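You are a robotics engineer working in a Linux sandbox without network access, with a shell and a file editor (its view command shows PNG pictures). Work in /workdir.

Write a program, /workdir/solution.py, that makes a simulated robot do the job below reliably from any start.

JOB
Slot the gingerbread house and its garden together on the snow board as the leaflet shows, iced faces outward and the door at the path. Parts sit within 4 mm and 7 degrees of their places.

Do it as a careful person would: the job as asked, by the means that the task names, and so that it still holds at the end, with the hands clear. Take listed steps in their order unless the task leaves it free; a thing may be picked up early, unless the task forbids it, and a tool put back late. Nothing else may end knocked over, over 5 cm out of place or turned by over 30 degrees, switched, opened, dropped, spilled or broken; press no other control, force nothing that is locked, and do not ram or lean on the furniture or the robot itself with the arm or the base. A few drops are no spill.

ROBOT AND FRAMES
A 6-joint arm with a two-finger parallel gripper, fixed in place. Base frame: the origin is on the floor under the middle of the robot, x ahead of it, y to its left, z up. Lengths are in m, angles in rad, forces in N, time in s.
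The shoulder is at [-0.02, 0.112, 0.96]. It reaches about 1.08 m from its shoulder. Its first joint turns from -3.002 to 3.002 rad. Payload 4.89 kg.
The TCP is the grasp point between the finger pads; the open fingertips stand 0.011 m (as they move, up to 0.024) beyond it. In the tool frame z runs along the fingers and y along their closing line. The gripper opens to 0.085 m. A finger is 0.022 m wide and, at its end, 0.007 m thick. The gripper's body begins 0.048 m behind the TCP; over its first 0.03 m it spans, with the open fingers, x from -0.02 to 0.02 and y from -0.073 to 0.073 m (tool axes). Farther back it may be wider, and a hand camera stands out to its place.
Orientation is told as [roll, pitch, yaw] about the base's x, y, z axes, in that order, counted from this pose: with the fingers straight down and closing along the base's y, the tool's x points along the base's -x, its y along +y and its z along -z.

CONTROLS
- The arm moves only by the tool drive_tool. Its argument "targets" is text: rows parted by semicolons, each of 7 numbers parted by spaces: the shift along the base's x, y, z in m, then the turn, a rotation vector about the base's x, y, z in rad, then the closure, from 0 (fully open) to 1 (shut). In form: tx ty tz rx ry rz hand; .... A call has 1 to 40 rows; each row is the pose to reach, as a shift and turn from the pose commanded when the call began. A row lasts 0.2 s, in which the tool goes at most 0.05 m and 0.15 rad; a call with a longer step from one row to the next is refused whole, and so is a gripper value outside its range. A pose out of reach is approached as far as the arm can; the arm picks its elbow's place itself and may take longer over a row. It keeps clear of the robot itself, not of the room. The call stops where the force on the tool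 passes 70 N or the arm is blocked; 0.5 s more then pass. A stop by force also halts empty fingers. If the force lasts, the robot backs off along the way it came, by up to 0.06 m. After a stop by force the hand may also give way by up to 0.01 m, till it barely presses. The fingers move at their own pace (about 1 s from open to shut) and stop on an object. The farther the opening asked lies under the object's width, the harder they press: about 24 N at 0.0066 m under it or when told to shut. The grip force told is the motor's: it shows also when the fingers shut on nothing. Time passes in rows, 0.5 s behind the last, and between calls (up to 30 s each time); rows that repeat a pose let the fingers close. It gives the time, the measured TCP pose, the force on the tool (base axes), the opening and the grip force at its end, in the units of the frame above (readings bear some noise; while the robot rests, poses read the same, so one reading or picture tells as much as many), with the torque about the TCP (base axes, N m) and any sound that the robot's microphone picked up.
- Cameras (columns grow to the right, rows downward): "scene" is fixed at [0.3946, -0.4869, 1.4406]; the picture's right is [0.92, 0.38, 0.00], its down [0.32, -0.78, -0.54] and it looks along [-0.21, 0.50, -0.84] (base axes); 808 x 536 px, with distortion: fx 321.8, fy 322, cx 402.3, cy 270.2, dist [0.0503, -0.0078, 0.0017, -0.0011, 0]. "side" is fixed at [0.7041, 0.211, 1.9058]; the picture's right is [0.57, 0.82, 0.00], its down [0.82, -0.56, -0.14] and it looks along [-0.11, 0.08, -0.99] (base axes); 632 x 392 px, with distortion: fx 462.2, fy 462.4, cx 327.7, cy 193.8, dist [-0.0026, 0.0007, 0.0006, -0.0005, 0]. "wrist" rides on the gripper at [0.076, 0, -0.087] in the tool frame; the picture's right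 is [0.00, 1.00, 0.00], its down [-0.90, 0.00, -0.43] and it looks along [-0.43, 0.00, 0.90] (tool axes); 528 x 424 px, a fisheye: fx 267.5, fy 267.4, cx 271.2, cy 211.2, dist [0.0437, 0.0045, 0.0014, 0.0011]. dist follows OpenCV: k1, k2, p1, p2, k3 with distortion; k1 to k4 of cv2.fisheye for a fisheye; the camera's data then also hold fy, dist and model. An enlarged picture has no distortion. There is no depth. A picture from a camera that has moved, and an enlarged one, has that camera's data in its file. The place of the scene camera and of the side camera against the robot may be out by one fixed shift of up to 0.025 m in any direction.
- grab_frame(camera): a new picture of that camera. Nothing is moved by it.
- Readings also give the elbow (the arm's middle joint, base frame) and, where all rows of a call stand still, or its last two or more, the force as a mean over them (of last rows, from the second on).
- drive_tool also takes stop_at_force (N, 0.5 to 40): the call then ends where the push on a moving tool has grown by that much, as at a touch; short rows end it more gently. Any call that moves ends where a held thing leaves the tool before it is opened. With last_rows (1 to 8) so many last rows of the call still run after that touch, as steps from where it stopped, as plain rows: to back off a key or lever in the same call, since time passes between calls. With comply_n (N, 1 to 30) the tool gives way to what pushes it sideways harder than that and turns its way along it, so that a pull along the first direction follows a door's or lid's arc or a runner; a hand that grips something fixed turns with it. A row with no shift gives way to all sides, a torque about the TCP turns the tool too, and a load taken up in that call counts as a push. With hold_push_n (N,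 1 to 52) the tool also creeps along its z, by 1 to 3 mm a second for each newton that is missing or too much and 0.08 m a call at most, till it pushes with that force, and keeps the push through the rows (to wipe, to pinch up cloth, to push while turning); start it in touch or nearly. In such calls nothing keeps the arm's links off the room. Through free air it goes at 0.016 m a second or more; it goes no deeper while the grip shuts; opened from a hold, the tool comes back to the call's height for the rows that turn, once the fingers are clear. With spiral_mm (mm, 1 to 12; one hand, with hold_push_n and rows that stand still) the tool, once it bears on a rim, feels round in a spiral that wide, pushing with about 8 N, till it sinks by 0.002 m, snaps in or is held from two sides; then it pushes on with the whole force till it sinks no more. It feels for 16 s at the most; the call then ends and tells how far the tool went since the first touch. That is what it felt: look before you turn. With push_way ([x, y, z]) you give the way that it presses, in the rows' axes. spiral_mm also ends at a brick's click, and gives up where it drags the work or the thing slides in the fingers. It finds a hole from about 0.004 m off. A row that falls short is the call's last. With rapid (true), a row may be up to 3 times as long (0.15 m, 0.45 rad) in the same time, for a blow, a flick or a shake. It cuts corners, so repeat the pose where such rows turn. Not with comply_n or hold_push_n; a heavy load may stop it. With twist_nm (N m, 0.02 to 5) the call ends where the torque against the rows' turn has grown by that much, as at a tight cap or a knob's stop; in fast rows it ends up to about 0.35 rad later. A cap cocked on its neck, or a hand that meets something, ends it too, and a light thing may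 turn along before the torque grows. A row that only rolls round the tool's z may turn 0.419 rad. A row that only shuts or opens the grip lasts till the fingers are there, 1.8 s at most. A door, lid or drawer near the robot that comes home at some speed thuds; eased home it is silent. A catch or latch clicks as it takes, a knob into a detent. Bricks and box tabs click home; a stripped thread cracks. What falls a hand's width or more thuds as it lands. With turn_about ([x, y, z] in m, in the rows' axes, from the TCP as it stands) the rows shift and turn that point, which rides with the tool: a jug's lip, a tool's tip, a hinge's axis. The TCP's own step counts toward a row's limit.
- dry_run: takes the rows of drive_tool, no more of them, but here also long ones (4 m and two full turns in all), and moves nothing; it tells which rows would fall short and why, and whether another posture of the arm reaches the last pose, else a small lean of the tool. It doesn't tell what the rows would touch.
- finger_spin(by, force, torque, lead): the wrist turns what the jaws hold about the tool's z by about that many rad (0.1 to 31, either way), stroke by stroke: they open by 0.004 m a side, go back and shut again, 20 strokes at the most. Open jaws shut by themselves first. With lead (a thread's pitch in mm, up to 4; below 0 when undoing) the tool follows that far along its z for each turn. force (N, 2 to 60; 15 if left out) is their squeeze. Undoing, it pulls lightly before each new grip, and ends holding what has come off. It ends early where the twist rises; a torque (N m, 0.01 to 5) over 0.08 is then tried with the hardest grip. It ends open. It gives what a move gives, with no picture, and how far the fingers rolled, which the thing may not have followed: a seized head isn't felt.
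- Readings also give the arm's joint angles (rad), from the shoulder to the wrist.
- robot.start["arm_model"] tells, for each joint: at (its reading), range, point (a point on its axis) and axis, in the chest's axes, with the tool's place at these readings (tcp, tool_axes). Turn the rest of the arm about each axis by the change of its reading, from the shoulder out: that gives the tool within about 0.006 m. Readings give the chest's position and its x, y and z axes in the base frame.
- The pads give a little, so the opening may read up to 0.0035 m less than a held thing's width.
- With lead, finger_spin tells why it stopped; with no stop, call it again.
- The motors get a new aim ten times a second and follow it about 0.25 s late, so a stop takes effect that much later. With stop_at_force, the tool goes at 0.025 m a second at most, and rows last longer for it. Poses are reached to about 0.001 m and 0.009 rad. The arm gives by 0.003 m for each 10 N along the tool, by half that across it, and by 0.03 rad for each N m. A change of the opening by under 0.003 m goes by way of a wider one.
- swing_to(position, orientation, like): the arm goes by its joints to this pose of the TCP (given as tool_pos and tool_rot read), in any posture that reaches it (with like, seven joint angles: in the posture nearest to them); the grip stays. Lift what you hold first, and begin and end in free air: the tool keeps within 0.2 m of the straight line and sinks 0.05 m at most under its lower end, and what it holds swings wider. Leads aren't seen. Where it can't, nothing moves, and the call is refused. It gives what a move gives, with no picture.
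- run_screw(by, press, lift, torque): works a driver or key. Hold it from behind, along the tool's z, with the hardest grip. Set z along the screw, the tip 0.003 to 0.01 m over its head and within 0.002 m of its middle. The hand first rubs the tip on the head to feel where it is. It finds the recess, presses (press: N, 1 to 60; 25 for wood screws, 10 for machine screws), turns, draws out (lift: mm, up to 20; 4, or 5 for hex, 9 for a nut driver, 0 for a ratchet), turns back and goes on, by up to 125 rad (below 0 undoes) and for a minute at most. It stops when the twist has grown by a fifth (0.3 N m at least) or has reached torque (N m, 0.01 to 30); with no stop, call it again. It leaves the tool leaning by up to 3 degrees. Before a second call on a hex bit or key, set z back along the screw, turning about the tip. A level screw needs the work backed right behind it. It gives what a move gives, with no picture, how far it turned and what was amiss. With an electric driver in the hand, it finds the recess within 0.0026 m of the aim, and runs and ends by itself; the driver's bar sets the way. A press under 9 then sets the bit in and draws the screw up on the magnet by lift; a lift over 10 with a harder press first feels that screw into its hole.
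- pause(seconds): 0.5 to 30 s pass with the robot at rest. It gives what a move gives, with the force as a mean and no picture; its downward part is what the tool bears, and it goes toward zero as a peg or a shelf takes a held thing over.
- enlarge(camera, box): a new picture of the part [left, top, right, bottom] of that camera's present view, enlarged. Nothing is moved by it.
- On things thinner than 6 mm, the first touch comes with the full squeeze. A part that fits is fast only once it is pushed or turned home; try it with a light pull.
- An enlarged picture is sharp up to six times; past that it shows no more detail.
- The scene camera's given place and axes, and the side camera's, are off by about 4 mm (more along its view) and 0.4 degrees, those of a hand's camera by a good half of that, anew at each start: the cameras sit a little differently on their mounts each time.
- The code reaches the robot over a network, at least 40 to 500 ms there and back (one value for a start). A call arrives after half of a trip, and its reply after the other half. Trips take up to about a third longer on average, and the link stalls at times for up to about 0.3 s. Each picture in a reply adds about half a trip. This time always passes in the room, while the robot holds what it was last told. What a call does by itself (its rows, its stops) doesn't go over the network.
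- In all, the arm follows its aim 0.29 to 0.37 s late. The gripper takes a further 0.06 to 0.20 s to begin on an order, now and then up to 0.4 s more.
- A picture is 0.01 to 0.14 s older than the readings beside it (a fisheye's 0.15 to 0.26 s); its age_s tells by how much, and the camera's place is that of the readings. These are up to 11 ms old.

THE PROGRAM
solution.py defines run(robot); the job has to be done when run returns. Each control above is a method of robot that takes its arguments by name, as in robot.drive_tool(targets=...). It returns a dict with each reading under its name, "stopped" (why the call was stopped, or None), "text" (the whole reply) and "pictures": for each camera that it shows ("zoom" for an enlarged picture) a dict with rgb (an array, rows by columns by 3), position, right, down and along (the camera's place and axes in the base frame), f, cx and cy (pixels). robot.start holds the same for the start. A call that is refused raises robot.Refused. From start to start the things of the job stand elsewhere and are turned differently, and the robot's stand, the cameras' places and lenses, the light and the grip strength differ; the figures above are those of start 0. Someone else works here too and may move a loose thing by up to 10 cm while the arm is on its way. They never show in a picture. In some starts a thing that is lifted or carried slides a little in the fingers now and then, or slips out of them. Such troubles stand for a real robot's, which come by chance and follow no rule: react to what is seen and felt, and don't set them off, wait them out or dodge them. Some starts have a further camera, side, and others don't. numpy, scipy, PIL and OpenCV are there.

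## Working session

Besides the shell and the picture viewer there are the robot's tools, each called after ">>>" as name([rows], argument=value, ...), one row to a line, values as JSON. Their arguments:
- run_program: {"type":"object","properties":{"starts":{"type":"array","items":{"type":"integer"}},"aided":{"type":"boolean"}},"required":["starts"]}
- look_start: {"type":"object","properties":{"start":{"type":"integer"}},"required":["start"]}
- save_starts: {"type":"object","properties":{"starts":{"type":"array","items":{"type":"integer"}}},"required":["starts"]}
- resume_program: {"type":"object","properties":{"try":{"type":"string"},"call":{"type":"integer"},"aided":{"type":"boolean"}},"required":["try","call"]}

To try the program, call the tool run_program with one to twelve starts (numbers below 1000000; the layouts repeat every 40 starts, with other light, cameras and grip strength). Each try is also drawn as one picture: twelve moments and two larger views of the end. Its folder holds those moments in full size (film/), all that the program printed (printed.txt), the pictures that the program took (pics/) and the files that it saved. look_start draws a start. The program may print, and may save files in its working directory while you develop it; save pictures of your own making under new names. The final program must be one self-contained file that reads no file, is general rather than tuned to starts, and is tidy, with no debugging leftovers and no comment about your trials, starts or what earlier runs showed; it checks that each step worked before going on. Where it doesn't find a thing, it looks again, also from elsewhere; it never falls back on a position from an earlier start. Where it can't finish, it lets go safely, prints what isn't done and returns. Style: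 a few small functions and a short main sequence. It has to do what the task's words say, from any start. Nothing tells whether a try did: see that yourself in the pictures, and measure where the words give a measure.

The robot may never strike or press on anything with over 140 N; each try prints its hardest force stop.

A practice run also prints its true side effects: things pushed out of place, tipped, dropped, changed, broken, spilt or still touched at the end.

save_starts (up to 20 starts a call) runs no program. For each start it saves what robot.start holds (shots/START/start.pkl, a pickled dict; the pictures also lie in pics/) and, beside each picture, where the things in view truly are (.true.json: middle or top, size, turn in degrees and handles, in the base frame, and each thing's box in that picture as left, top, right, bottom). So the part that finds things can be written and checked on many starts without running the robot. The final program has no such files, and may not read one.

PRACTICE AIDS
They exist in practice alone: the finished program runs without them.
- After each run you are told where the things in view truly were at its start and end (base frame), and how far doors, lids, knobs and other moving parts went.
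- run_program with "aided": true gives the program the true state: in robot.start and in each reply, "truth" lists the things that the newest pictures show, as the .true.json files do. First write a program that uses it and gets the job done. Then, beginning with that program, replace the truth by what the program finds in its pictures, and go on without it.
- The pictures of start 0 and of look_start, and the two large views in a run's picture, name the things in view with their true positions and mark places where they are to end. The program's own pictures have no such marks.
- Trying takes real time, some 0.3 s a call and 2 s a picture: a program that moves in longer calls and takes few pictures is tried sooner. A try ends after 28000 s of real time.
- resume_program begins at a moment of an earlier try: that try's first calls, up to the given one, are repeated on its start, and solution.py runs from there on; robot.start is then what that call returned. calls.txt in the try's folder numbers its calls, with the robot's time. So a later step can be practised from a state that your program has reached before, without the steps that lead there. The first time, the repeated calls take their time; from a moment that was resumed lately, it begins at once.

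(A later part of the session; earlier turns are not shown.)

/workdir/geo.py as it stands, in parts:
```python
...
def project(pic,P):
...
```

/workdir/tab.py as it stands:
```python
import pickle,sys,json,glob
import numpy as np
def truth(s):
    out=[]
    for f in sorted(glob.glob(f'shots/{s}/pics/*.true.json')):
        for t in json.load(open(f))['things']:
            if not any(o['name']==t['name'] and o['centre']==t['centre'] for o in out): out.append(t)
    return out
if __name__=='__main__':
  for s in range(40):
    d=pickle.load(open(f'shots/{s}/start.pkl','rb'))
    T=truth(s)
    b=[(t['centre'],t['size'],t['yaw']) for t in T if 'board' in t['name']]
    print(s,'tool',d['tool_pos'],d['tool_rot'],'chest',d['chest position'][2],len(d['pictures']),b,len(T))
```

View /workdir/tmp_m.png

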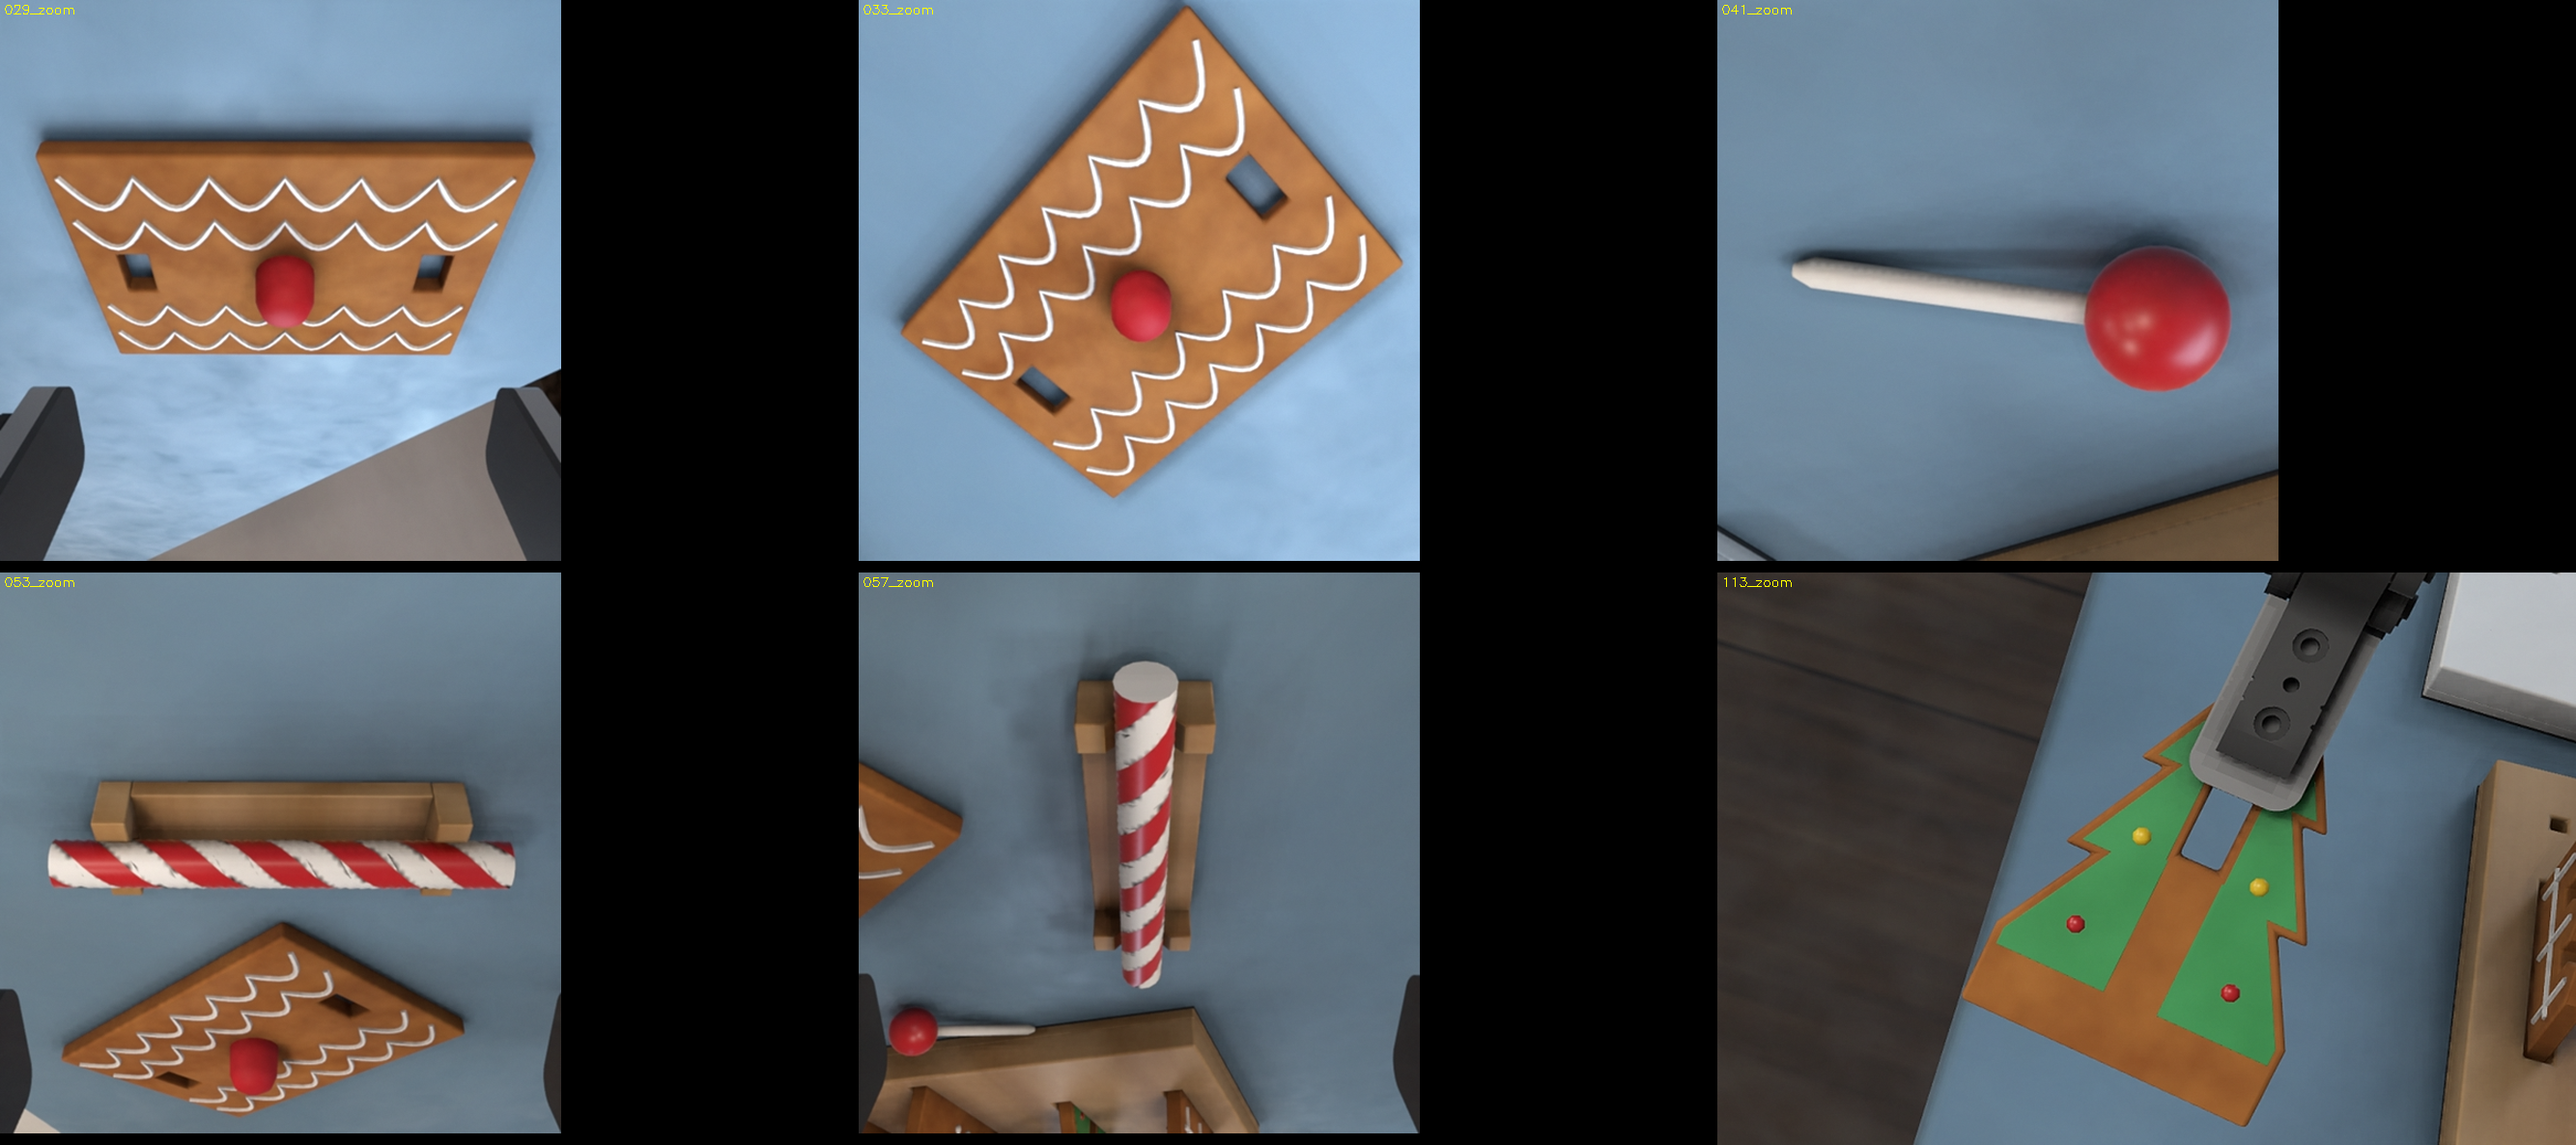

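```bash
cd /workdir && cat > src/a_core.py <<'E'
"""Builds the gingerbread house and its garden in the order of the leaflet.

Lengths are in mm and poses are 4 x 4 matrices. Things are found by fitting the edges of their
shapes to pictures of the hand camera, which is first calibrated on the snow board.
"""
from collections import namedtuple
from itertools import product

import cv2
import numpy as np
from scipy.ndimage import gaussian_filter1d
from scipy.spatial.transform import Rotation

X, Y, Z = np.eye(3)
deg = np.radians
inv = np.linalg.inv
norm = np.linalg.norm


class Trouble(Exception):
    """A step could not be done."""


# ---------------------------------------------------------------- poses

def pose(position=(0, 0, 0), turn=(0, 0, 0)):
    matrix = np.eye(4)
    matrix[:3, :3] = cv2.Rodrigues(np.array(turn, float))[0]
    matrix[:3, 3] = position
    return matrix


def frame(position, x_axis, z_axis):
    matrix = pose(position)
    z_axis = unit(z_axis)
    y_axis = unit(np.cross(z_axis, x_axis))
    matrix[:3, :3] = np.column_stack([np.cross(y_axis, z_axis), y_axis, z_axis])
    return matrix


def shift(x=0.0, y=0.0, z=0.0):
    return pose((x, y, z))


def spin(axis, degrees):
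    return pose(turn=np.asarray(axis) * deg(degrees))


def unit(vector):
    return np.asarray(vector, float) / (norm(vector, axis=-1, keepdims=True) + 1e-12)


def apply(matrix, points):
    return np.asarray(points, float) @ matrix[:3, :3].T + matrix[:3, 3]


def spot(matrix):
    return matrix[:3, 3]


def turn_of(matrix):
    return Rotation.from_matrix(matrix[:3, :3]).as_rotvec()


def heading(vector):
    return np.degrees(np.arctan2(vector[1], vector[0]))


def apart(a, b):
    """Distance and angle in degrees between two poses."""
    return norm(spot(a) - spot(b)), np.degrees(norm(turn_of(inv(a) @ b)))


def grid(*axes):
    return np.array(list(product(*axes)), float)

E
cat > src/b_shapes.py <<'E'

# ---------------------------------------------------------------- solids

def wound(ring, sense):
    ring = np.array(ring, float)
    return ring if sense * cv2.contourArea(np.float32(ring), True) > 0 else ring[::-1]


def box(x, y, width, height):
    return [(x + i * width / 2, y + j * height / 2) for i, j in ((-1, -1), (1, -1), (1, 1), (-1, 1))]


def circle(radius, corners=24):
    return radius * np.exp(2j * np.pi * np.arange(corners) / corners).view(float).reshape(-1, 2)


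def mirrored(half):
    return list(half) + [(-x, y) for x, y in half[::-1] if x]


def dotted(starts, ends, spacing):
    """Points spread over line segments, and the number of the segment for each."""
    counts = np.ceil(norm(ends - starts, axis=1) / spacing).astype(int)
    index = np.repeat(np.arange(len(starts)), counts)
    share = np.concatenate([(np.arange(count) + 0.5) / count for count in counts] + [[]])
    return starts[index] + share[:, None] * (ends - starts)[index], index


class Prism:
    """An outline with holes in the xy plane, drawn out along z."""

    def __init__(self, colour, outline, z_range, holes=()):
        rings = [wound(outline, 1)] + [wound(hole, -1) for hole in holes]
        self.colour = colour
        self.start = np.vstack(rings)
        self.run = np.vstack([np.roll(ring, -1, 0) - ring for ring in rings])
        self.normal = np.cross(np.pad(unit(self.run), ((0, 0), (0, 1))), Z)
        self.normal_before = np.cross(np.pad(unit(np.vstack([r - np.roll(r, 1, 0) for r in rings])),
                                             ((0, 0), (0, 1))), Z)
        self.low = np.append(self.start.min(0), z_range[0])
        self.high = np.append(self.start.max(0), z_range[1])

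    def distance(self, points):
        """Distance from the surface, below 0 inside."""
        u, v = points[:, :1] - self.start[:, 0], points[:, 1:2] - self.start[:, 1]
        du, dv = self.run.T
        share = np.clip((u * du + v * dv) / (du * du + dv * dv), 0, 1)
        gap = np.hypot(u - share * du, v - share * dv).min(1)
        inside = (((v < 0) != (v < dv)) & ((u * dv - v * du) * dv < 0)).sum(1) % 2
        flat = np.where(inside, -gap, gap)
        tall = np.maximum(self.low[2] - points[:, 2], points[:, 2] - self.high[2])
        return np.where((flat > 0) & (tall > 0), np.hypot(flat, tall), np.maximum(flat, tall))

    def contour(self, eye, spacing):
        """Points, directions and outward directions of the edges that stand against the background.

        White on white shows only as shade, so of snow the rims of the top face are taken instead.
        """
        low = np.column_stack([self.start, np.full(len(self.start), self.low[2])])
        run, rise = np.pad(self.run, ((0, 0), (0, 1))), Z * (self.high[2] - self.low[2])
        facing = np.sum((eye - low) * self.normal, 1) > 0
        facing_before = np.sum((eye - low) * self.normal_before, 1) > 0
        convex = np.cross(self.normal_before, self.normal)[:, 2] > 0
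        starts, ends = np.vstack([low + rise, low, low]), np.vstack([low + rise + run, low + run, low + rise])
        outward = np.vstack([self.normal + Z, self.normal - Z, self.normal + self.normal_before])
        seen = np.concatenate([facing != (eye[2] > self.high[2]), facing != (eye[2] < self.low[2]),
                               (facing != facing_before) & convex])
        if self.colour == 'snow':
            outward[:, 2], seen = 0, np.arange(len(seen)) < len(low)
        points, index = dotted(starts[seen], ends[seen], spacing)
        along, outward = unit(ends - starts)[seen][index], unit(outward)[seen][index]
        across = unit(np.cross(along, eye - points))
        return points, along, across * np.sign(np.sum(across * outward, 1))[:, None]

    def beads(self):
        """Balls (x, y, z, radius) that fill the solid out roughly."""
        size = self.high - self.low
        radius = size.min() / 2
        cells = grid(*[np.linspace(low + radius, high - radius, int(length / 7) + 1)
                       for low, high, length in zip(self.low, self.high, size)])
        cells = cells[self.distance(cells) < -0.4 * radius]
        return np.column_stack([cells, np.full(len(cells), radius)])


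class Ball:
    def __init__(self, colour, centre, radius):
        self.colour, self.centre, self.radius = colour, np.array(centre, float), radius
        self.low, self.high = self.centre - radius, self.centre + radius

    def distance(self, points):
        return norm(points - self.centre, axis=1) - self.radius

    def contour(self, eye, spacing):
        sight, sine = unit(eye - self.centre), self.radius / norm(eye - self.centre)
        radial = circle(1, int(7 * self.radius / spacing)) @ frame(eye, (0.5, 0.7, 0.1), sight)[:3, :2].T
        outward = sight * sine + radial * np.sqrt(1 - sine ** 2)
        return self.centre + self.radius * outward, np.cross(sight, radial), outward

    def beads(self):
        return np.array([[*self.centre, self.radius]])


class Thing:
    """Solids that move together, and where they are believed to be."""

    def __init__(self, kind, where, base=None):
        self.kind, self.pose, self.base = kind, where, base
        self.solids = SHAPES[kind]

    def middle(self):
        return apply(self.pose, (self.solids[0].low + self.solids[0].high) / 2)

    def radius(self):
        return norm(self.solids[0].high - self.solids[0].low) / 2

    def beads(self):
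        return np.vstack([solid.beads() for solid in self.solids])

    def gap(self, beads, enough):
        """The smallest gap to the balls (x, y, z, radius), counted up to what is enough."""
        points = apply(inv(self.pose), beads[:, :3])
        for solid in self.solids:
            near = np.maximum(solid.low - points, points - solid.high).max(1) - beads[:, 3] < enough
            if near.any():
                enough = min(enough, np.min(solid.distance(points[near]) - beads[near, 3]))
        return enough

    def hides(self, points, eye):
        points, eye = apply(inv(self.pose), points), apply(inv(self.pose), eye)
        ray, hidden = eye - points + 1e-9, np.zeros(len(points), bool)
        for solid in self.solids:
            ends = np.stack([(solid.low - points) / ray, (solid.high - points) / ray])
            enter, leave = np.maximum(ends.min(0).max(1), 0), np.minimum(ends.max(0).min(1), 1)
            hit = (leave > enter) & ~hidden
            steps = enter[hit, None] + (leave - enter)[hit, None] * np.linspace(0.03, 0.97, 16)
            probes = points[hit, None] + steps[..., None] * ray[hit, None]
            hidden[hit] = (solid.distance(probes.reshape(-1, 3)) < -0.02).reshape(-1, 16).any(1)
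        return hidden


# ---------------------------------------------------------------- the kit

def plate(half_outline, holes=()):
    """A biscuit with its bottom edge along x, y up and its iced face toward z."""
    return [Prism('biscuit', mirrored(half_outline), (-3.5, 3.5), holes)]


def slot(x, end, depth):
    """A chamfered slot in an edge that runs toward +x (depth above 0) or toward -x."""
    way = np.sign(depth)
    return [(x + way * across, end + way * deep) for across, deep in
            ((-6.1, 0), (-4.1, 2), (-4.1, abs(depth)), (4.1, abs(depth)), (4.1, 2), (6.1, 0))]


GABLE_SIDE = slot(42, 0, 33) + [(62, 0), (62, 50), (39.6, 72.4), (44.2, 77), (45.6, 82.7), (38.5, 89.8),
                                (32.9, 88.3), (28.3, 83.7), (0, 112)]
FENCE_GROOVES, HOLES, FIR_GROOVE, HOUSE = [(-97, -82), (53, -82)], [(-48, -82), (4, -82)], (97, -10), (-22, 34)
RACK_ROWS = {'fence': -75, 'fir': -25, 'wall': 25, 'gable': 75}
THICK, SUNK = 16, 11
SHAPES = {
    'board': [Prism('snow', box(0, 0, 274, 215), (-THICK, 0),
                    [box(HOUSE[0] + x, HOUSE[1], 8, 130) for x in (-42, 42)]
                    + [box(*at, 62, 8) for at in FENCE_GROOVES + [FIR_GROOVE]] + [box(*at, 5, 5) for at in HOLES])],
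    'rack': [Prism('wood', box(0, 0, 150, 190), (-THICK, 0))],
    'leaflet': [Prism('paper', box(0, 160, 420, 320), (-3, 0))],
    'rest': [Prism('wood', box(0, 0, 88, 28), (0, 4))]
    + [Prism('wood', box(x, y, 8, 7), (4, 14)) for x, y in grid((-40, 40), (-10.5, 10.5))],
    'wall': plate([(64, 0), (64, 74)] + slot(47, 74, -31.4)),
    'window gable': plate(GABLE_SIDE),
    'door gable': plate([(0, 44), (7, 42), (12, 37), (14, 30), (14, 0)] + GABLE_SIDE),
    'forked fir': plate([(30, 0), (30, 17), (19, 37), (24.4, 37), (13.5, 58), (18.5, 58), (7.8, 77)]
                        + slot(0, 77, -33.4)[:3]),
    'pointed fir': plate(slot(0, 0, 33.6)[3:] + [(30, 0), (30, 5.5), (19, 26), (24.4, 26), (13.5, 47), (18.5, 47),
                                                 (0, 80)]),
    'fence': plate([(30, 0), (30, 37), (22.5, 45), (15, 37), (15, 31), (7.5, 31), (7.5, 37), (0, 45)]),
    'roof': [Prism('biscuit', box(0, 0, 96, 128), (0, 7), [box(0, y, 18, 9.5) for y in (-47, 47)]),
             Prism('red', circle(8), (7, 16)), Ball('red', (0, 0, 16), 8)],
    'stick': [Prism('striped', circle(6), (-55, 55))],
    'lollipop': [Ball('red', (0, 0, 0), 9), Prism('white', circle(2, 12), (-46, -8.5))],
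}
STAND = spin(X, 90)

E
cat > src/c_arm.py <<'E'

# ---------------------------------------------------------------- the arm

UPPER_ARM, FOREARM, SIDE_STEP, WRIST_LINK, HAND_LENGTH, ROLL_LIMIT = 425, 392, 134, 100, 242, 172
CAMERA = frame((75.7, 0, -87.25), Y, (-0.4304, 0, 0.9027))
FINGERTIP = 24
Posture = namedtuple('Posture', 'slack roll ahead beads')


def gripper_beads(opening):
    """Balls (x, y, z, radius) that make up fingers, linkage, body and camera in the tool frame."""
    inner, tip = opening / 2, FINGERTIP - 13 * (max(opening - 10, 0) / 75) ** 2
    side = np.vstack([
        grid((-7, 0, 7), [inner + 4], tip - np.arange(4, 38, 6.5), [4]),
        grid((-3, 3), [inner + 8], tip - np.arange(14, 38, 7), [6]),
        grid((-7, 7), [inner + 12], [tip - 46], [12]), grid((-6, 6), [inner + 22], [tip - 54], [13]),
        grid((-6, 6), [0.7 * inner + 30], [tip - 68], [15]), grid((-5, 5), [0.3 * inner + 46], [-68], [16]),
        grid((-5, 5), (12, 32), [-68], [17])])
    body = np.vstack([grid([0], [0], np.arange(-100, -190, -25), [39]), grid([-43], (-12, 12), (-95, -108), [17]),
                      grid((52, 80), (-10, 10), [-99], [18])])
    return np.vstack([side, side * (1, -1, 1, 1), body])


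def carried(matrix, beads):
    return np.column_stack([apply(matrix, beads[:, :3]), beads[:, 3]])


class Arm:
    """The robot's calls in terms of poses, and the geometry of its joints."""

    def __init__(self, robot):
        self.robot = robot
        self.shoulder = 1000 * np.add(robot.start['chest position'], robot.start['arm_model']['point'][0])
        self.read(robot.start)
        self.aim, self.opening = self.pose, self.width

    def read(self, reply):
        turn = Rotation.from_euler('xyz', reply['tool_rot']).as_rotvec()
        self.pose = pose(1000 * np.array(reply['tool_pos']), turn) @ spin(Y, 180)
        self.force, self.width = np.array(reply['ft_force']), 1000 * reply['grip_width']
        self.squeeze = reply['gripper_force']

    def posture(self, tool):
        """How far the pose is within reach, the last joint's angle, and where the wrist's links are."""
        along = tool[:3, 2]
        wrist = spot(tool) - HAND_LENGTH * along
        x, y, _ = wrist - self.shoulder
        swing = np.arctan2(y, x) - np.arcsin(min(SIDE_STEP / np.hypot(x, y), 1))
        side = np.array([-np.sin(swing), np.cos(swing), 0])
        ahead = unit(np.cross(along, side))
        knuckle = wrist - WRIST_LINK * ahead
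        span = norm(knuckle - SIDE_STEP * side - self.shoulder)
        roll = heading((-ahead @ tool[:3, 0], np.cross(tool[:3, 0], ahead) @ along))
        slack = min(UPPER_ARM + FOREARM - span, span - 260, 3 * (ROLL_LIMIT - abs(roll)))
        links = [wrist, knuckle, knuckle - 65 * side, knuckle - SIDE_STEP * side]
        return Posture(slack, roll, ahead, np.column_stack([links, np.full(4, 58)]))

    def glide(self, a, b, step=45, turn_step=7):
        """Poses on a straight way from a to b that keeps the last joint within its range."""
        rolls = self.posture(a).roll, self.posture(b).roll
        count = int(max(1, np.ceil(apart(a, b)[0] / step), np.ceil(apart(a, b)[1] / turn_step)))
        while True:
            poses = []
            for share in np.arange(1, count + 1) / count:
                blend = a + share * (b - a)
                level = frame(spot(blend), (0.6, 0.8, 0), blend[:3, 2])
                poses.append(level @ spin(Z, np.interp(share, (0, 1), rolls) - self.posture(level).roll))
            if max(apart(p, q)[1] for p, q in zip([a] + poses, poses)) <= turn_step + 0.1:
                return poses
            count += 1 + count // 10

    def drive(self, poses, **options):
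        """Goes through the poses, one row each; tells whether it got through without a stop."""
        while poses:
            turns = [turn_of(target @ inv(self.aim)) for target in poses[:40]]
            count = next((i for i, turn in enumerate(turns) if norm(turn) > 2), len(turns))
            closure = np.clip(1 - self.opening / 85, 0, 1)
            rows = [' '.join('%.5f' % value for value in (*(spot(target) - spot(self.aim)) / 1000, *turn, closure))
                    for target, turn in zip(poses[:count], turns)]
            reply = self.robot.drive_tool(targets='; '.join(rows), **options)
            self.read(reply)
            self.aim, poses = poses[count - 1], poses[count:]
            if reply['stopped']:
                self.aim = self.pose
                return False
        return True

    def move(self, *targets, step=45, **options):
        poses = [self.aim]
        for target in targets:
            poses += self.glide(poses[-1], target, step) + [target]
        return self.drive(poses[1:], **options)

    def settle(self, target, point=(0, 0, 0), within=0.6):
        """Nudges the tool till the point, given in the tool frame, is where the target pose has it."""
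        for _ in range(4):
            miss = apply(target, point) - apply(self.pose, point)
            twist = turn_of(target @ inv(self.pose))
            twist[abs(twist) < 0.006] = 0
            if norm(miss) < within and not twist.any():
                break
            pivot = pose(apply(target, point))
            self.aim = pivot @ pose(-0.8 * miss, -0.7 * twist) @ inv(pivot) @ target
            self.move(target)

    def open_to(self, opening):
        self.opening = opening
        self.drive([self.aim] * 2)

E
cat > src/d_plan.py <<'E'

# ---------------------------------------------------------------- planning

Grip = namedtuple('Grip', 'tool width opening cost')
Place = namedtuple('Place', 'pose base lift cost')
HOVER = 45
PLATE_HOLDS = {'wall': [(0, 69), (25, 69)], 'window gable': [(0, 98), (17, 86)], 'door gable': [(0, 98), (17, 86)],
               'forked fir': [(0, 71)], 'pointed fir': [(0, 73)], 'fence': [(0, 42)]}


def plate_grips(kind):
    """Grips on the upper edge, upright or leaning in the plane of the plate."""
    for (x, y), side, lean, flip in product(PLATE_HOLDS[kind], (1, -1), range(-60, 61, 15), (0, 180)):
        if (x or side > 0) and (abs(lean) < 50 or x):
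            tool = shift(side * x, y) @ spin(Z, lean) @ spin(X, 90) @ spin(Z, flip) @ shift(z=12 - FINGERTIP)
            yield Grip(tool, 7, 19, abs(lean) / 10 + x / 10)


def round_grips(centre, width, floor, leans):
    """Grips from all sides on something round whose centre is that high over its floor, in upright axes."""
    for lean, yaw, aside in product(leans, range(0, 360, 15), (0, -5, 5)):
        sine, cosine = np.sin(deg(lean)), np.cos(deg(lean))
        corner = (6 + aside * np.sign(lean)) * abs(sine) + 5 - 5 * cosine
        depth = min((floor - 1.5 - corner) / cosine, 9)
        if depth > 3.5:
            tool = pose(centre) @ spin(Z, yaw) @ spin(Y, 180 + lean) @ shift(aside, 0, depth - FINGERTIP)
            yield Grip(tool, width, width + 10, abs(lean) / 10 + abs(aside) / 10 + (9 - depth) / 5)


def grips(thing):
    if thing.kind == 'roof':
        return list(round_grips((0, 0, 17), 16, 10, (0, -10, 10, -20, 20, -30, 30, -38, 38, -45, 45)))
    if thing.kind == 'stick':
        down = inv(thing.pose)[:3, :3] @ -Z
        return [Grip(frame((0, 0, 0), way * Z, down) @ spin(Y, lean) @ shift(z=3 - FINGERTIP), 12, 22, abs(lean))
                for way in (1, -1) for lean in (0, -10, 10)]
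    if thing.kind == 'lollipop':
        upright = inv(thing.pose) @ frame(spot(thing.pose), thing.pose[:3, 2] + 1e-6 * X, Z)
        return [grip._replace(tool=upright @ grip.tool)
                for grip in round_grips((0, 0, 0), 18, 9, (0, -15, 15, -28, 28, -38, 38, -46, 46))]
    return list(plate_grips(thing.kind))


class Planner:
    """Chooses grips and ways that are within reach and clear of the known things."""

    def __init__(self, arm, table):
        self.arm, self.table, self.things = arm, table, []

    def gap(self, tools, opening, load=None, spare=(), enough=12):
        """The smallest gap that the arm and the load (balls in the tool frame) keep over these poses."""
        postures = [self.arm.posture(tool) for tool in tools]
        if min(posture.slack for posture in postures) < 4:
            return -np.inf
        own = gripper_beads(opening) if load is None else np.vstack([gripper_beads(opening), load])
        beads = np.vstack([carried(tool, own) for tool in tools] + [posture.beads for posture in postures])
        enough = min(enough, np.min(beads[:, 2] - beads[:, 3]) - self.table)
        for thing in self.things:
            if thing not in spare and enough > -5:
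                enough = thing.gap(beads, enough)
        return enough

    def raised(self, tool, height):
        """The pose at that height at least, drawn in toward the shoulder as far as reach demands."""
        tool = shift(z=max(height - tool[2, 3], 0)) @ tool
        inward = pose(unit((self.arm.shoulder - spot(tool)) * (1, 1, 0)) * 10)
        for _ in range(30):
            tool = inward @ tool if self.arm.posture(tool).slack < 10 else tool
        return tool

    def way(self, a, b, opening, load=None, spare=()):
        """Waypoints from a to b, no higher than needed, or None."""
        needed = min(self.gap([a, b], opening, load, spare), 12) - 1.5
        for height in np.arange(min(a[2, 3], b[2, 3]), self.table + 400, 30):
            stops = [a, self.raised(a, height), self.raised(b, height), b]
            legs = [self.arm.glide(p, q, 12) for p, q in zip(stops, stops[1:])]
            if all(self.gap(leg, opening, load, spare) > gap for leg, gap in zip(legs, (needed, 11.9, needed))):
                return [q for p, q in zip(stops, stops[1:]) if max(apart(p, q)) > 0.01]
        return None

    def grip_gap(self, thing, where, grip, lift):
        """Room for coming to the thing at that place with open fingers, and for lifting it from there."""
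        tool = where @ grip.tool
        gap = self.gap([tool @ shift(z=-back) for back in (0, 8, 20, HOVER)], grip.opening, spare=[thing], enough=5)
        if gap > 0:
            gap = min(gap, Thing(thing.kind, where).gap(carried(tool, gripper_beads(grip.opening)), 5) + 2,
                      self.gap([pose(lift * share) @ tool for share in (0.5, 1)], grip.width, spare=[thing]))
        return gap

    def transfers(self, thing, places, choices=None):
        """Pairs of a grip and a place that can be done, the best first."""
        options = sorted(((grip.cost + cost, grip, place) for grip in choices or grips(thing)
                          for place, cost in places(grip)), key=lambda option: option[0])
        found, picks = [], {}
        for cost, grip, place in options:
            if found and cost > found[0][0]:
                break
            if id(grip) not in picks:
                picks[id(grip)] = self.grip_gap(thing, thing.pose, grip, lift_of(thing))
            gap = picks[id(grip)] if picks[id(grip)] > 0.5 else -1
            gap = min(gap, self.grip_gap(thing, place.pose, grip, place.lift)) if gap > 0 else gap
            if gap > 0.5:
                found = sorted(found + [(cost + max(4 - gap, 0), grip, place)], key=lambda option: option[0])
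        return [option[1:] for option in found]


def lift_of(thing):
    """The way that takes the thing clear of what it rests on."""
    return Z * 26

E
cat > t5.py <<'E'
import pickle,time,sys
exec(open('src/a_core.py').read()+open('src/b_shapes.py').read()+open('src/c_arm.py').read()+open('src/d_plan.py').read())
np.set_printoptions(suppress=True,precision=2,linewidth=150)
class R: pass
for s in (0,7,14,29):
    R.start=pickle.load(open(f'shots/{s}/start.pkl','rb')); a=Arm(R); print(a.shoulder,a.posture(a.pose)[:2],np.degrees(R.start['joint angles'][-1]))
import json,glob
for e in pickle.load(open('runs/009_start0/log.pkl','rb'))[:0]: pass
for k,v in SHAPES.items(): print(k,len(Thing(k,np.eye(4)).beads()) if k not in('board','rack','leaflet') else '')
print(len(gripper_beads(17)))
for g in round_grips((0,0,0),18,9,(0,15,28,38,46,-46)):
    if abs(g.tool[1,1]-1)<1e-6:
        b=carried(g.tool,gripper_beads(28)); print(g.cost,(b[:,2]-b[:,3]).min()+9,inv(g.tool)[:3,3])
E
python t5.py
```

```text
[ 59.9   0.1 960. ] (np.float64(200.48906467084112), np.float64(35.76924257104115)) 35.695270636650285
[ 59.9   0.1 959.9] (np.float64(274.15955557624636), np.float64(-34.78577911292191)) -34.77853816444097
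[ 60.   0. 960.] (np.float64(158.8488375692147), np.float64(47.62557917166898)) 47.61279277537141
[ 60.1   0.  959.7] (np.float64(234.25075168803642), np.float64(-52.59946259024349)) -52.59752559300957
board 
rack 
leaflet 
rest 97
wall 398
window gable 404
door gable 352
forked fir 138
pointed fir 106
fence 102
roof 535
stick 64
lollipop 7
88
0.3 2.2487999999999992 [ 0.   0.  16.5]
0.8 2.2487999999999992 [ 5.   0.  16.5]
0.8 2.2487999999999992 [-5.   0.  16.5]
2.1039009407123057 1.9985403873336658 [ 0.    0.   18.02]
2.335951748281183 -0.5896500636915416 [ 5.    0.   16.68]
2.8718501331434285 4.586730838358871 [-5.    0.   19.36]
3.671766292649255 1.8087320018879467 [-0.    0.   19.36]
3.640056860987776 -2.8859836259709617 [ 5.   0.  16.7]
4.621748017765054 -4.470224529888249 [ 5.    0.   16.61]
5.387327792945251 -5.587235986384462 [ 5.    0.   16.44]
5.387327792945251 -5.587235986384464 [-5.    0.   16.44]
```

```bash
cd /workdir && cat > t6.py <<'E'
import pickle,numpy as np,cv2
from tab import truth
from geo import project
np.set_printoptions(suppress=True,precision=2,linewidth=190)
def samp(p,P):
    uv=project(p,P).astype(np.float32); return np.median(cv2.remap(p['rgb'],uv[None,:,0],uv[None,:,1],1)[0],0).astype(float)
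def lr(c): return np.log([c[0]/c[1],c[2]/c[1]])
for s in range(40):
    d=pickle.load(open(f'shots/{s}/start.pkl','rb')); T=truth(s)
    walls=[np.array(t['centre']) for t in T if 'wall' in t['name']]
    b=[np.array(t['centre']) for t in T if 'board' in t['name']]
    b=b[0] if b else np.mean(walls,0)-[.04,0,0]; b[2]=.756
    roof=min([np.array(t['centre']) for t in T if 'roof' in t['name']],key=lambda c:c[1]); roof[2]=.747
    fen=min([np.array(t['centre']) for t in T if 'fence' in t['name']],key=lambda c:c[1]); fen[2]=.756
    g=np.random.RandomState(0).uniform(-1,1,(200,3))*[1,1,0]
    for cam in ('scene','side'):
        p=d['pictures'][cam]
        W=samp(p,b+g*.06); Tb=samp(p,b+[-.16,0,-.016]+g*[.02,.2,0]); G=samp(p,roof+g*.035); K=samp(p,fen+[.02,0,0]+g*[.02,.06,0])
        if s%2==(cam=='side'): print(s,cam,'board',W,lr(W),'table',Tb,lr(Tb)-lr(W),'ging',G,lr(G)-lr(W),'rack',lr(K)-lr(W))
E
python t6.py
```

```text
0 scene board [220. 227. 233.] [-0.03  0.03] table [119. 150. 176.] [-0.2   0.13] ging [155. 101.  61.] [ 0.46 -0.53] rack [ 0.24 -0.29]
1 side board [239. 235. 233.] [ 0.02 -0.01] table [130. 157. 178.] [-0.21  0.13] ging [154.  95.  55.] [ 0.47 -0.54] rack [ 0.25 -0.35]
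2 scene board [216.5 210.  204. ] [ 0.03 -0.03] table [112. 133. 146.] [-0.2   0.12] ging [155. 100.  68.] [ 0.41 -0.36] rack [ 0.29 -0.4 ]
3 side board [237.  233.  227.5] [ 0.02 -0.02] table [ 93.5  96.  100. ] [-0.04  0.06] ging [169. 107.  62.] [ 0.44 -0.52] rack [ 0.25 -0.36]
4 scene board [179.  176.5 175.5] [ 0.01 -0.01] table [55. 47. 41.] [ 0.14 -0.13] ging [109.  68.  47.] [ 0.46 -0.36] rack [ 0.28 -0.38]
5 side board [233. 228. 223.] [ 0.02 -0.02] table [122. 147. 163.] [-0.21  0.13] ging [157.  106.   70.5] [ 0.37 -0.39] rack [ 0.28 -0.3 ]
6 scene board [185. 184. 183.] [ 0.01 -0.01] table [ 94. 117. 133.] [-0.22  0.13] ging [124.   77.   44.5] [ 0.47 -0.54] rack [ 0.26 -0.35]
7 side board [212. 206. 206.] [0.03 0.  ] table [116. 137. 155.] [-0.2   0.12] ging [133.   87.5  58. ] [ 0.39 -0.41] rack [ 0.25 -0.34]
8 scene board [255. 255. 255.] [0. 0.] table [164. 201. 227.] [-0.2   0.12] ging [221. 145.  89.] [ 0.42 -0.49] rack [ 0.24 -0.27]
9 side board [200. 213. 218.] [-0.06  0.02] table [105. 138. 162.] [-0.21  0.14] ging [45.5 50.  55. ] [-0.03  0.07] rack [ 0.23 -0.33]
10 scene board [162. 164. 166.] [-0.01  0.01] table [44.5 39.  33. ] [ 0.14 -0.18] ging [104.  65.  40.] [ 0.48 -0.5 ] rack [ 0.27 -0.36]
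11 side board [206. 206. 205.] [ 0. -0.] table [106. 132. 151.] [-0.22  0.14] ging [151.  99.  58.] [ 0.42 -0.53] rack [ 0.23 -0.35]
12 scene board [220.  215.  213.5] [ 0.02 -0.01] table [107. 127. 144.] [-0.19  0.13] ging [150.   94.5  58.5] [ 0.44 -0.47] rack [ 0.27 -0.37]
13 side board [205. 198. 193.] [ 0.03 -0.03] table [100. 119. 132.] [-0.21  0.13] ging [143.   89.5  57. ] [ 0.43 -0.43] rack [ 0.23 -0.34]
14 scene board [255. 248. 243.] [ 0.03 -0.02] table [140. 161. 177.] [-0.17  0.12] ging [176.5 104.   58. ] [ 0.5  -0.56] rack [ 0.26 -0.3 ]
15 side board [227. 212. 204.] [ 0.07 -0.04] table [122. 140. 154.] [-0.21  0.13] ging [120.5  85.   66.5] [ 0.28 -0.21] rack [ 0.27 -0.35]
16 scene board [221.  227.  231.5] [-0.03  0.02] table [ 93.  109.5 116.5] [-0.14  0.04] ging [152.5 103.   67. ] [ 0.42 -0.45] rack [ 0.24 -0.35]
17 side board [234. 231. 228.] [ 0.01 -0.01] table [127. 152. 170.] [-0.19  0.12] ging [159. 103.  64.] [ 0.42 -0.46] rack [ 0.27 -0.35]
18 scene board [228. 227. 229.] [0.   0.01] table [128. 155. 179.] [-0.2   0.14] ging [159. 100.  63.] [ 0.46 -0.47] rack [ 0.22 -0.23]
19 side board [219. 217. 213.] [ 0.01 -0.02] table [124. 151. 172.] [-0.21  0.15] ging [155. 105.  74.] [ 0.38 -0.33] rack [ 0.24 -0.33]
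20 scene board [255. 255. 255.] [0. 0.] table [152.  186.5 215. ] [-0.2   0.14] ging [181.  114.   67.5] [ 0.46 -0.52] rack [ 0.21 -0.24]
21 side board [216.  213.  210.5] [ 0.01 -0.01] table [116. 140. 158.] [-0.2   0.13] ging [152.  94.  56.] [ 0.47 -0.51] rack [ 0.26 -0.34]
22 scene board [222.5 227.  234. ] [-0.02  0.03] table [108.5 131.  146. ] [-0.17  0.08] ging [165.  109.   73.5] [ 0.43 -0.42] rack [ 0.21 -0.24]
23 side board [194. 193. 193.] [0.01 0.  ] table [104.  126.5 144. ] [-0.2   0.13] ging [135.  86.  51.] [ 0.45 -0.52] rack [ 0.26 -0.36]
24 scene board [216. 211. 212.] [0.02 0.  ] table [126. 147. 167.] [-0.18  0.12] ging [147.  93.  56.] [ 0.43 -0.51] rack [ 0.28 -0.3 ]
25 side board [239. 234. 229.] [ 0.02 -0.02] table [122. 146. 161.] [-0.2   0.12] ging [146.5  90.   54. ] [ 0.47 -0.49] rack [ 0.26 -0.34]
26 scene board [233. 232. 234.] [0.   0.01] table [121. 147. 171.] [-0.2   0.14] ging [158. 112.  85.] [ 0.34 -0.28] rack [ 0.22 -0.34]
27 side board [255. 255. 255.] [0. 0.] table [157. 188. 208.] [-0.18  0.1 ] ging [197.  122.5  73. ] [ 0.48 -0.52] rack [ 0.26 -0.35]
28 scene board [201. 201. 204.] [0.   0.01] table [104. 127. 148.] [-0.2   0.14] ging [139.  90.  59.] [ 0.43 -0.44] rack [ 0.27 -0.37]
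29 side board [255. 255. 255.] [0. 0.] table [147. 179. 206.] [-0.2   0.14] ging [203.  136.   92.5] [ 0.4  -0.39] rack [ 0.23 -0.31]
30 scene board [190. 183. 180.] [ 0.04 -0.02] table [ 95. 113. 126.] [-0.21  0.13] ging [111.5  95.   82.5] [ 0.12 -0.12] rack [ 0.17 -0.35]
31 side board [194. 194. 195.] [0.   0.01] table [55. 49. 47.] [ 0.12 -0.05] ging [129.   82.   48.5] [ 0.45 -0.53] rack [ 0.26 -0.36]
32 scene board [248. 247. 244.] [ 0.   -0.01] table [135. 165. 185.] [-0.2   0.13] ging [167. 107.  61.] [ 0.44 -0.55] rack [ 0.19 -0.26]
33 side board [225. 212. 202.] [ 0.06 -0.05] table [117. 134. 144.] [-0.2   0.12] ging [154.   92.   49.5] [ 0.46 -0.57] rack [ 0.27 -0.38]
34 scene board [211. 212. 214.] [-0.    0.01] table [114. 140. 159.] [-0.2   0.12] ging [145.5  95.   62. ] [ 0.43 -0.44] rack [ 0.21 -0.22]
35 side board [229. 230. 231.] [-0.  0.] table [124. 153. 176.] [-0.21  0.14] ging [159. 106.  74.] [ 0.41 -0.36] rack [ 0.22 -0.34]
36 scene board [236. 229. 226.] [ 0.03 -0.01] table [125. 148. 165.] [-0.2   0.12] ging [165.5 102.   60. ] [ 0.45 -0.52] rack [ 0.24 -0.28]
37 side board [250. 254. 254.] [-0.02  0.  ] table [125.5 150.5 166.5] [-0.17  0.1 ] ging [170.  111.5  71. ] [ 0.44 -0.45] rack [ 0.26 -0.34]
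38 scene board [233. 231. 232.] [0.01 0.  ] table [130. 157. 180.] [-0.2   0.13] ging [156.  105.   72.5] [ 0.39 -0.37] rack [ 0.22 -0.17]
39 side board [224. 222. 228.] [0.01 0.03] table [120. 149. 176.] [-0.23  0.14] ging [42. 43. 48.] [-0.03  0.08] rack [ 0.25 -0.35]
```

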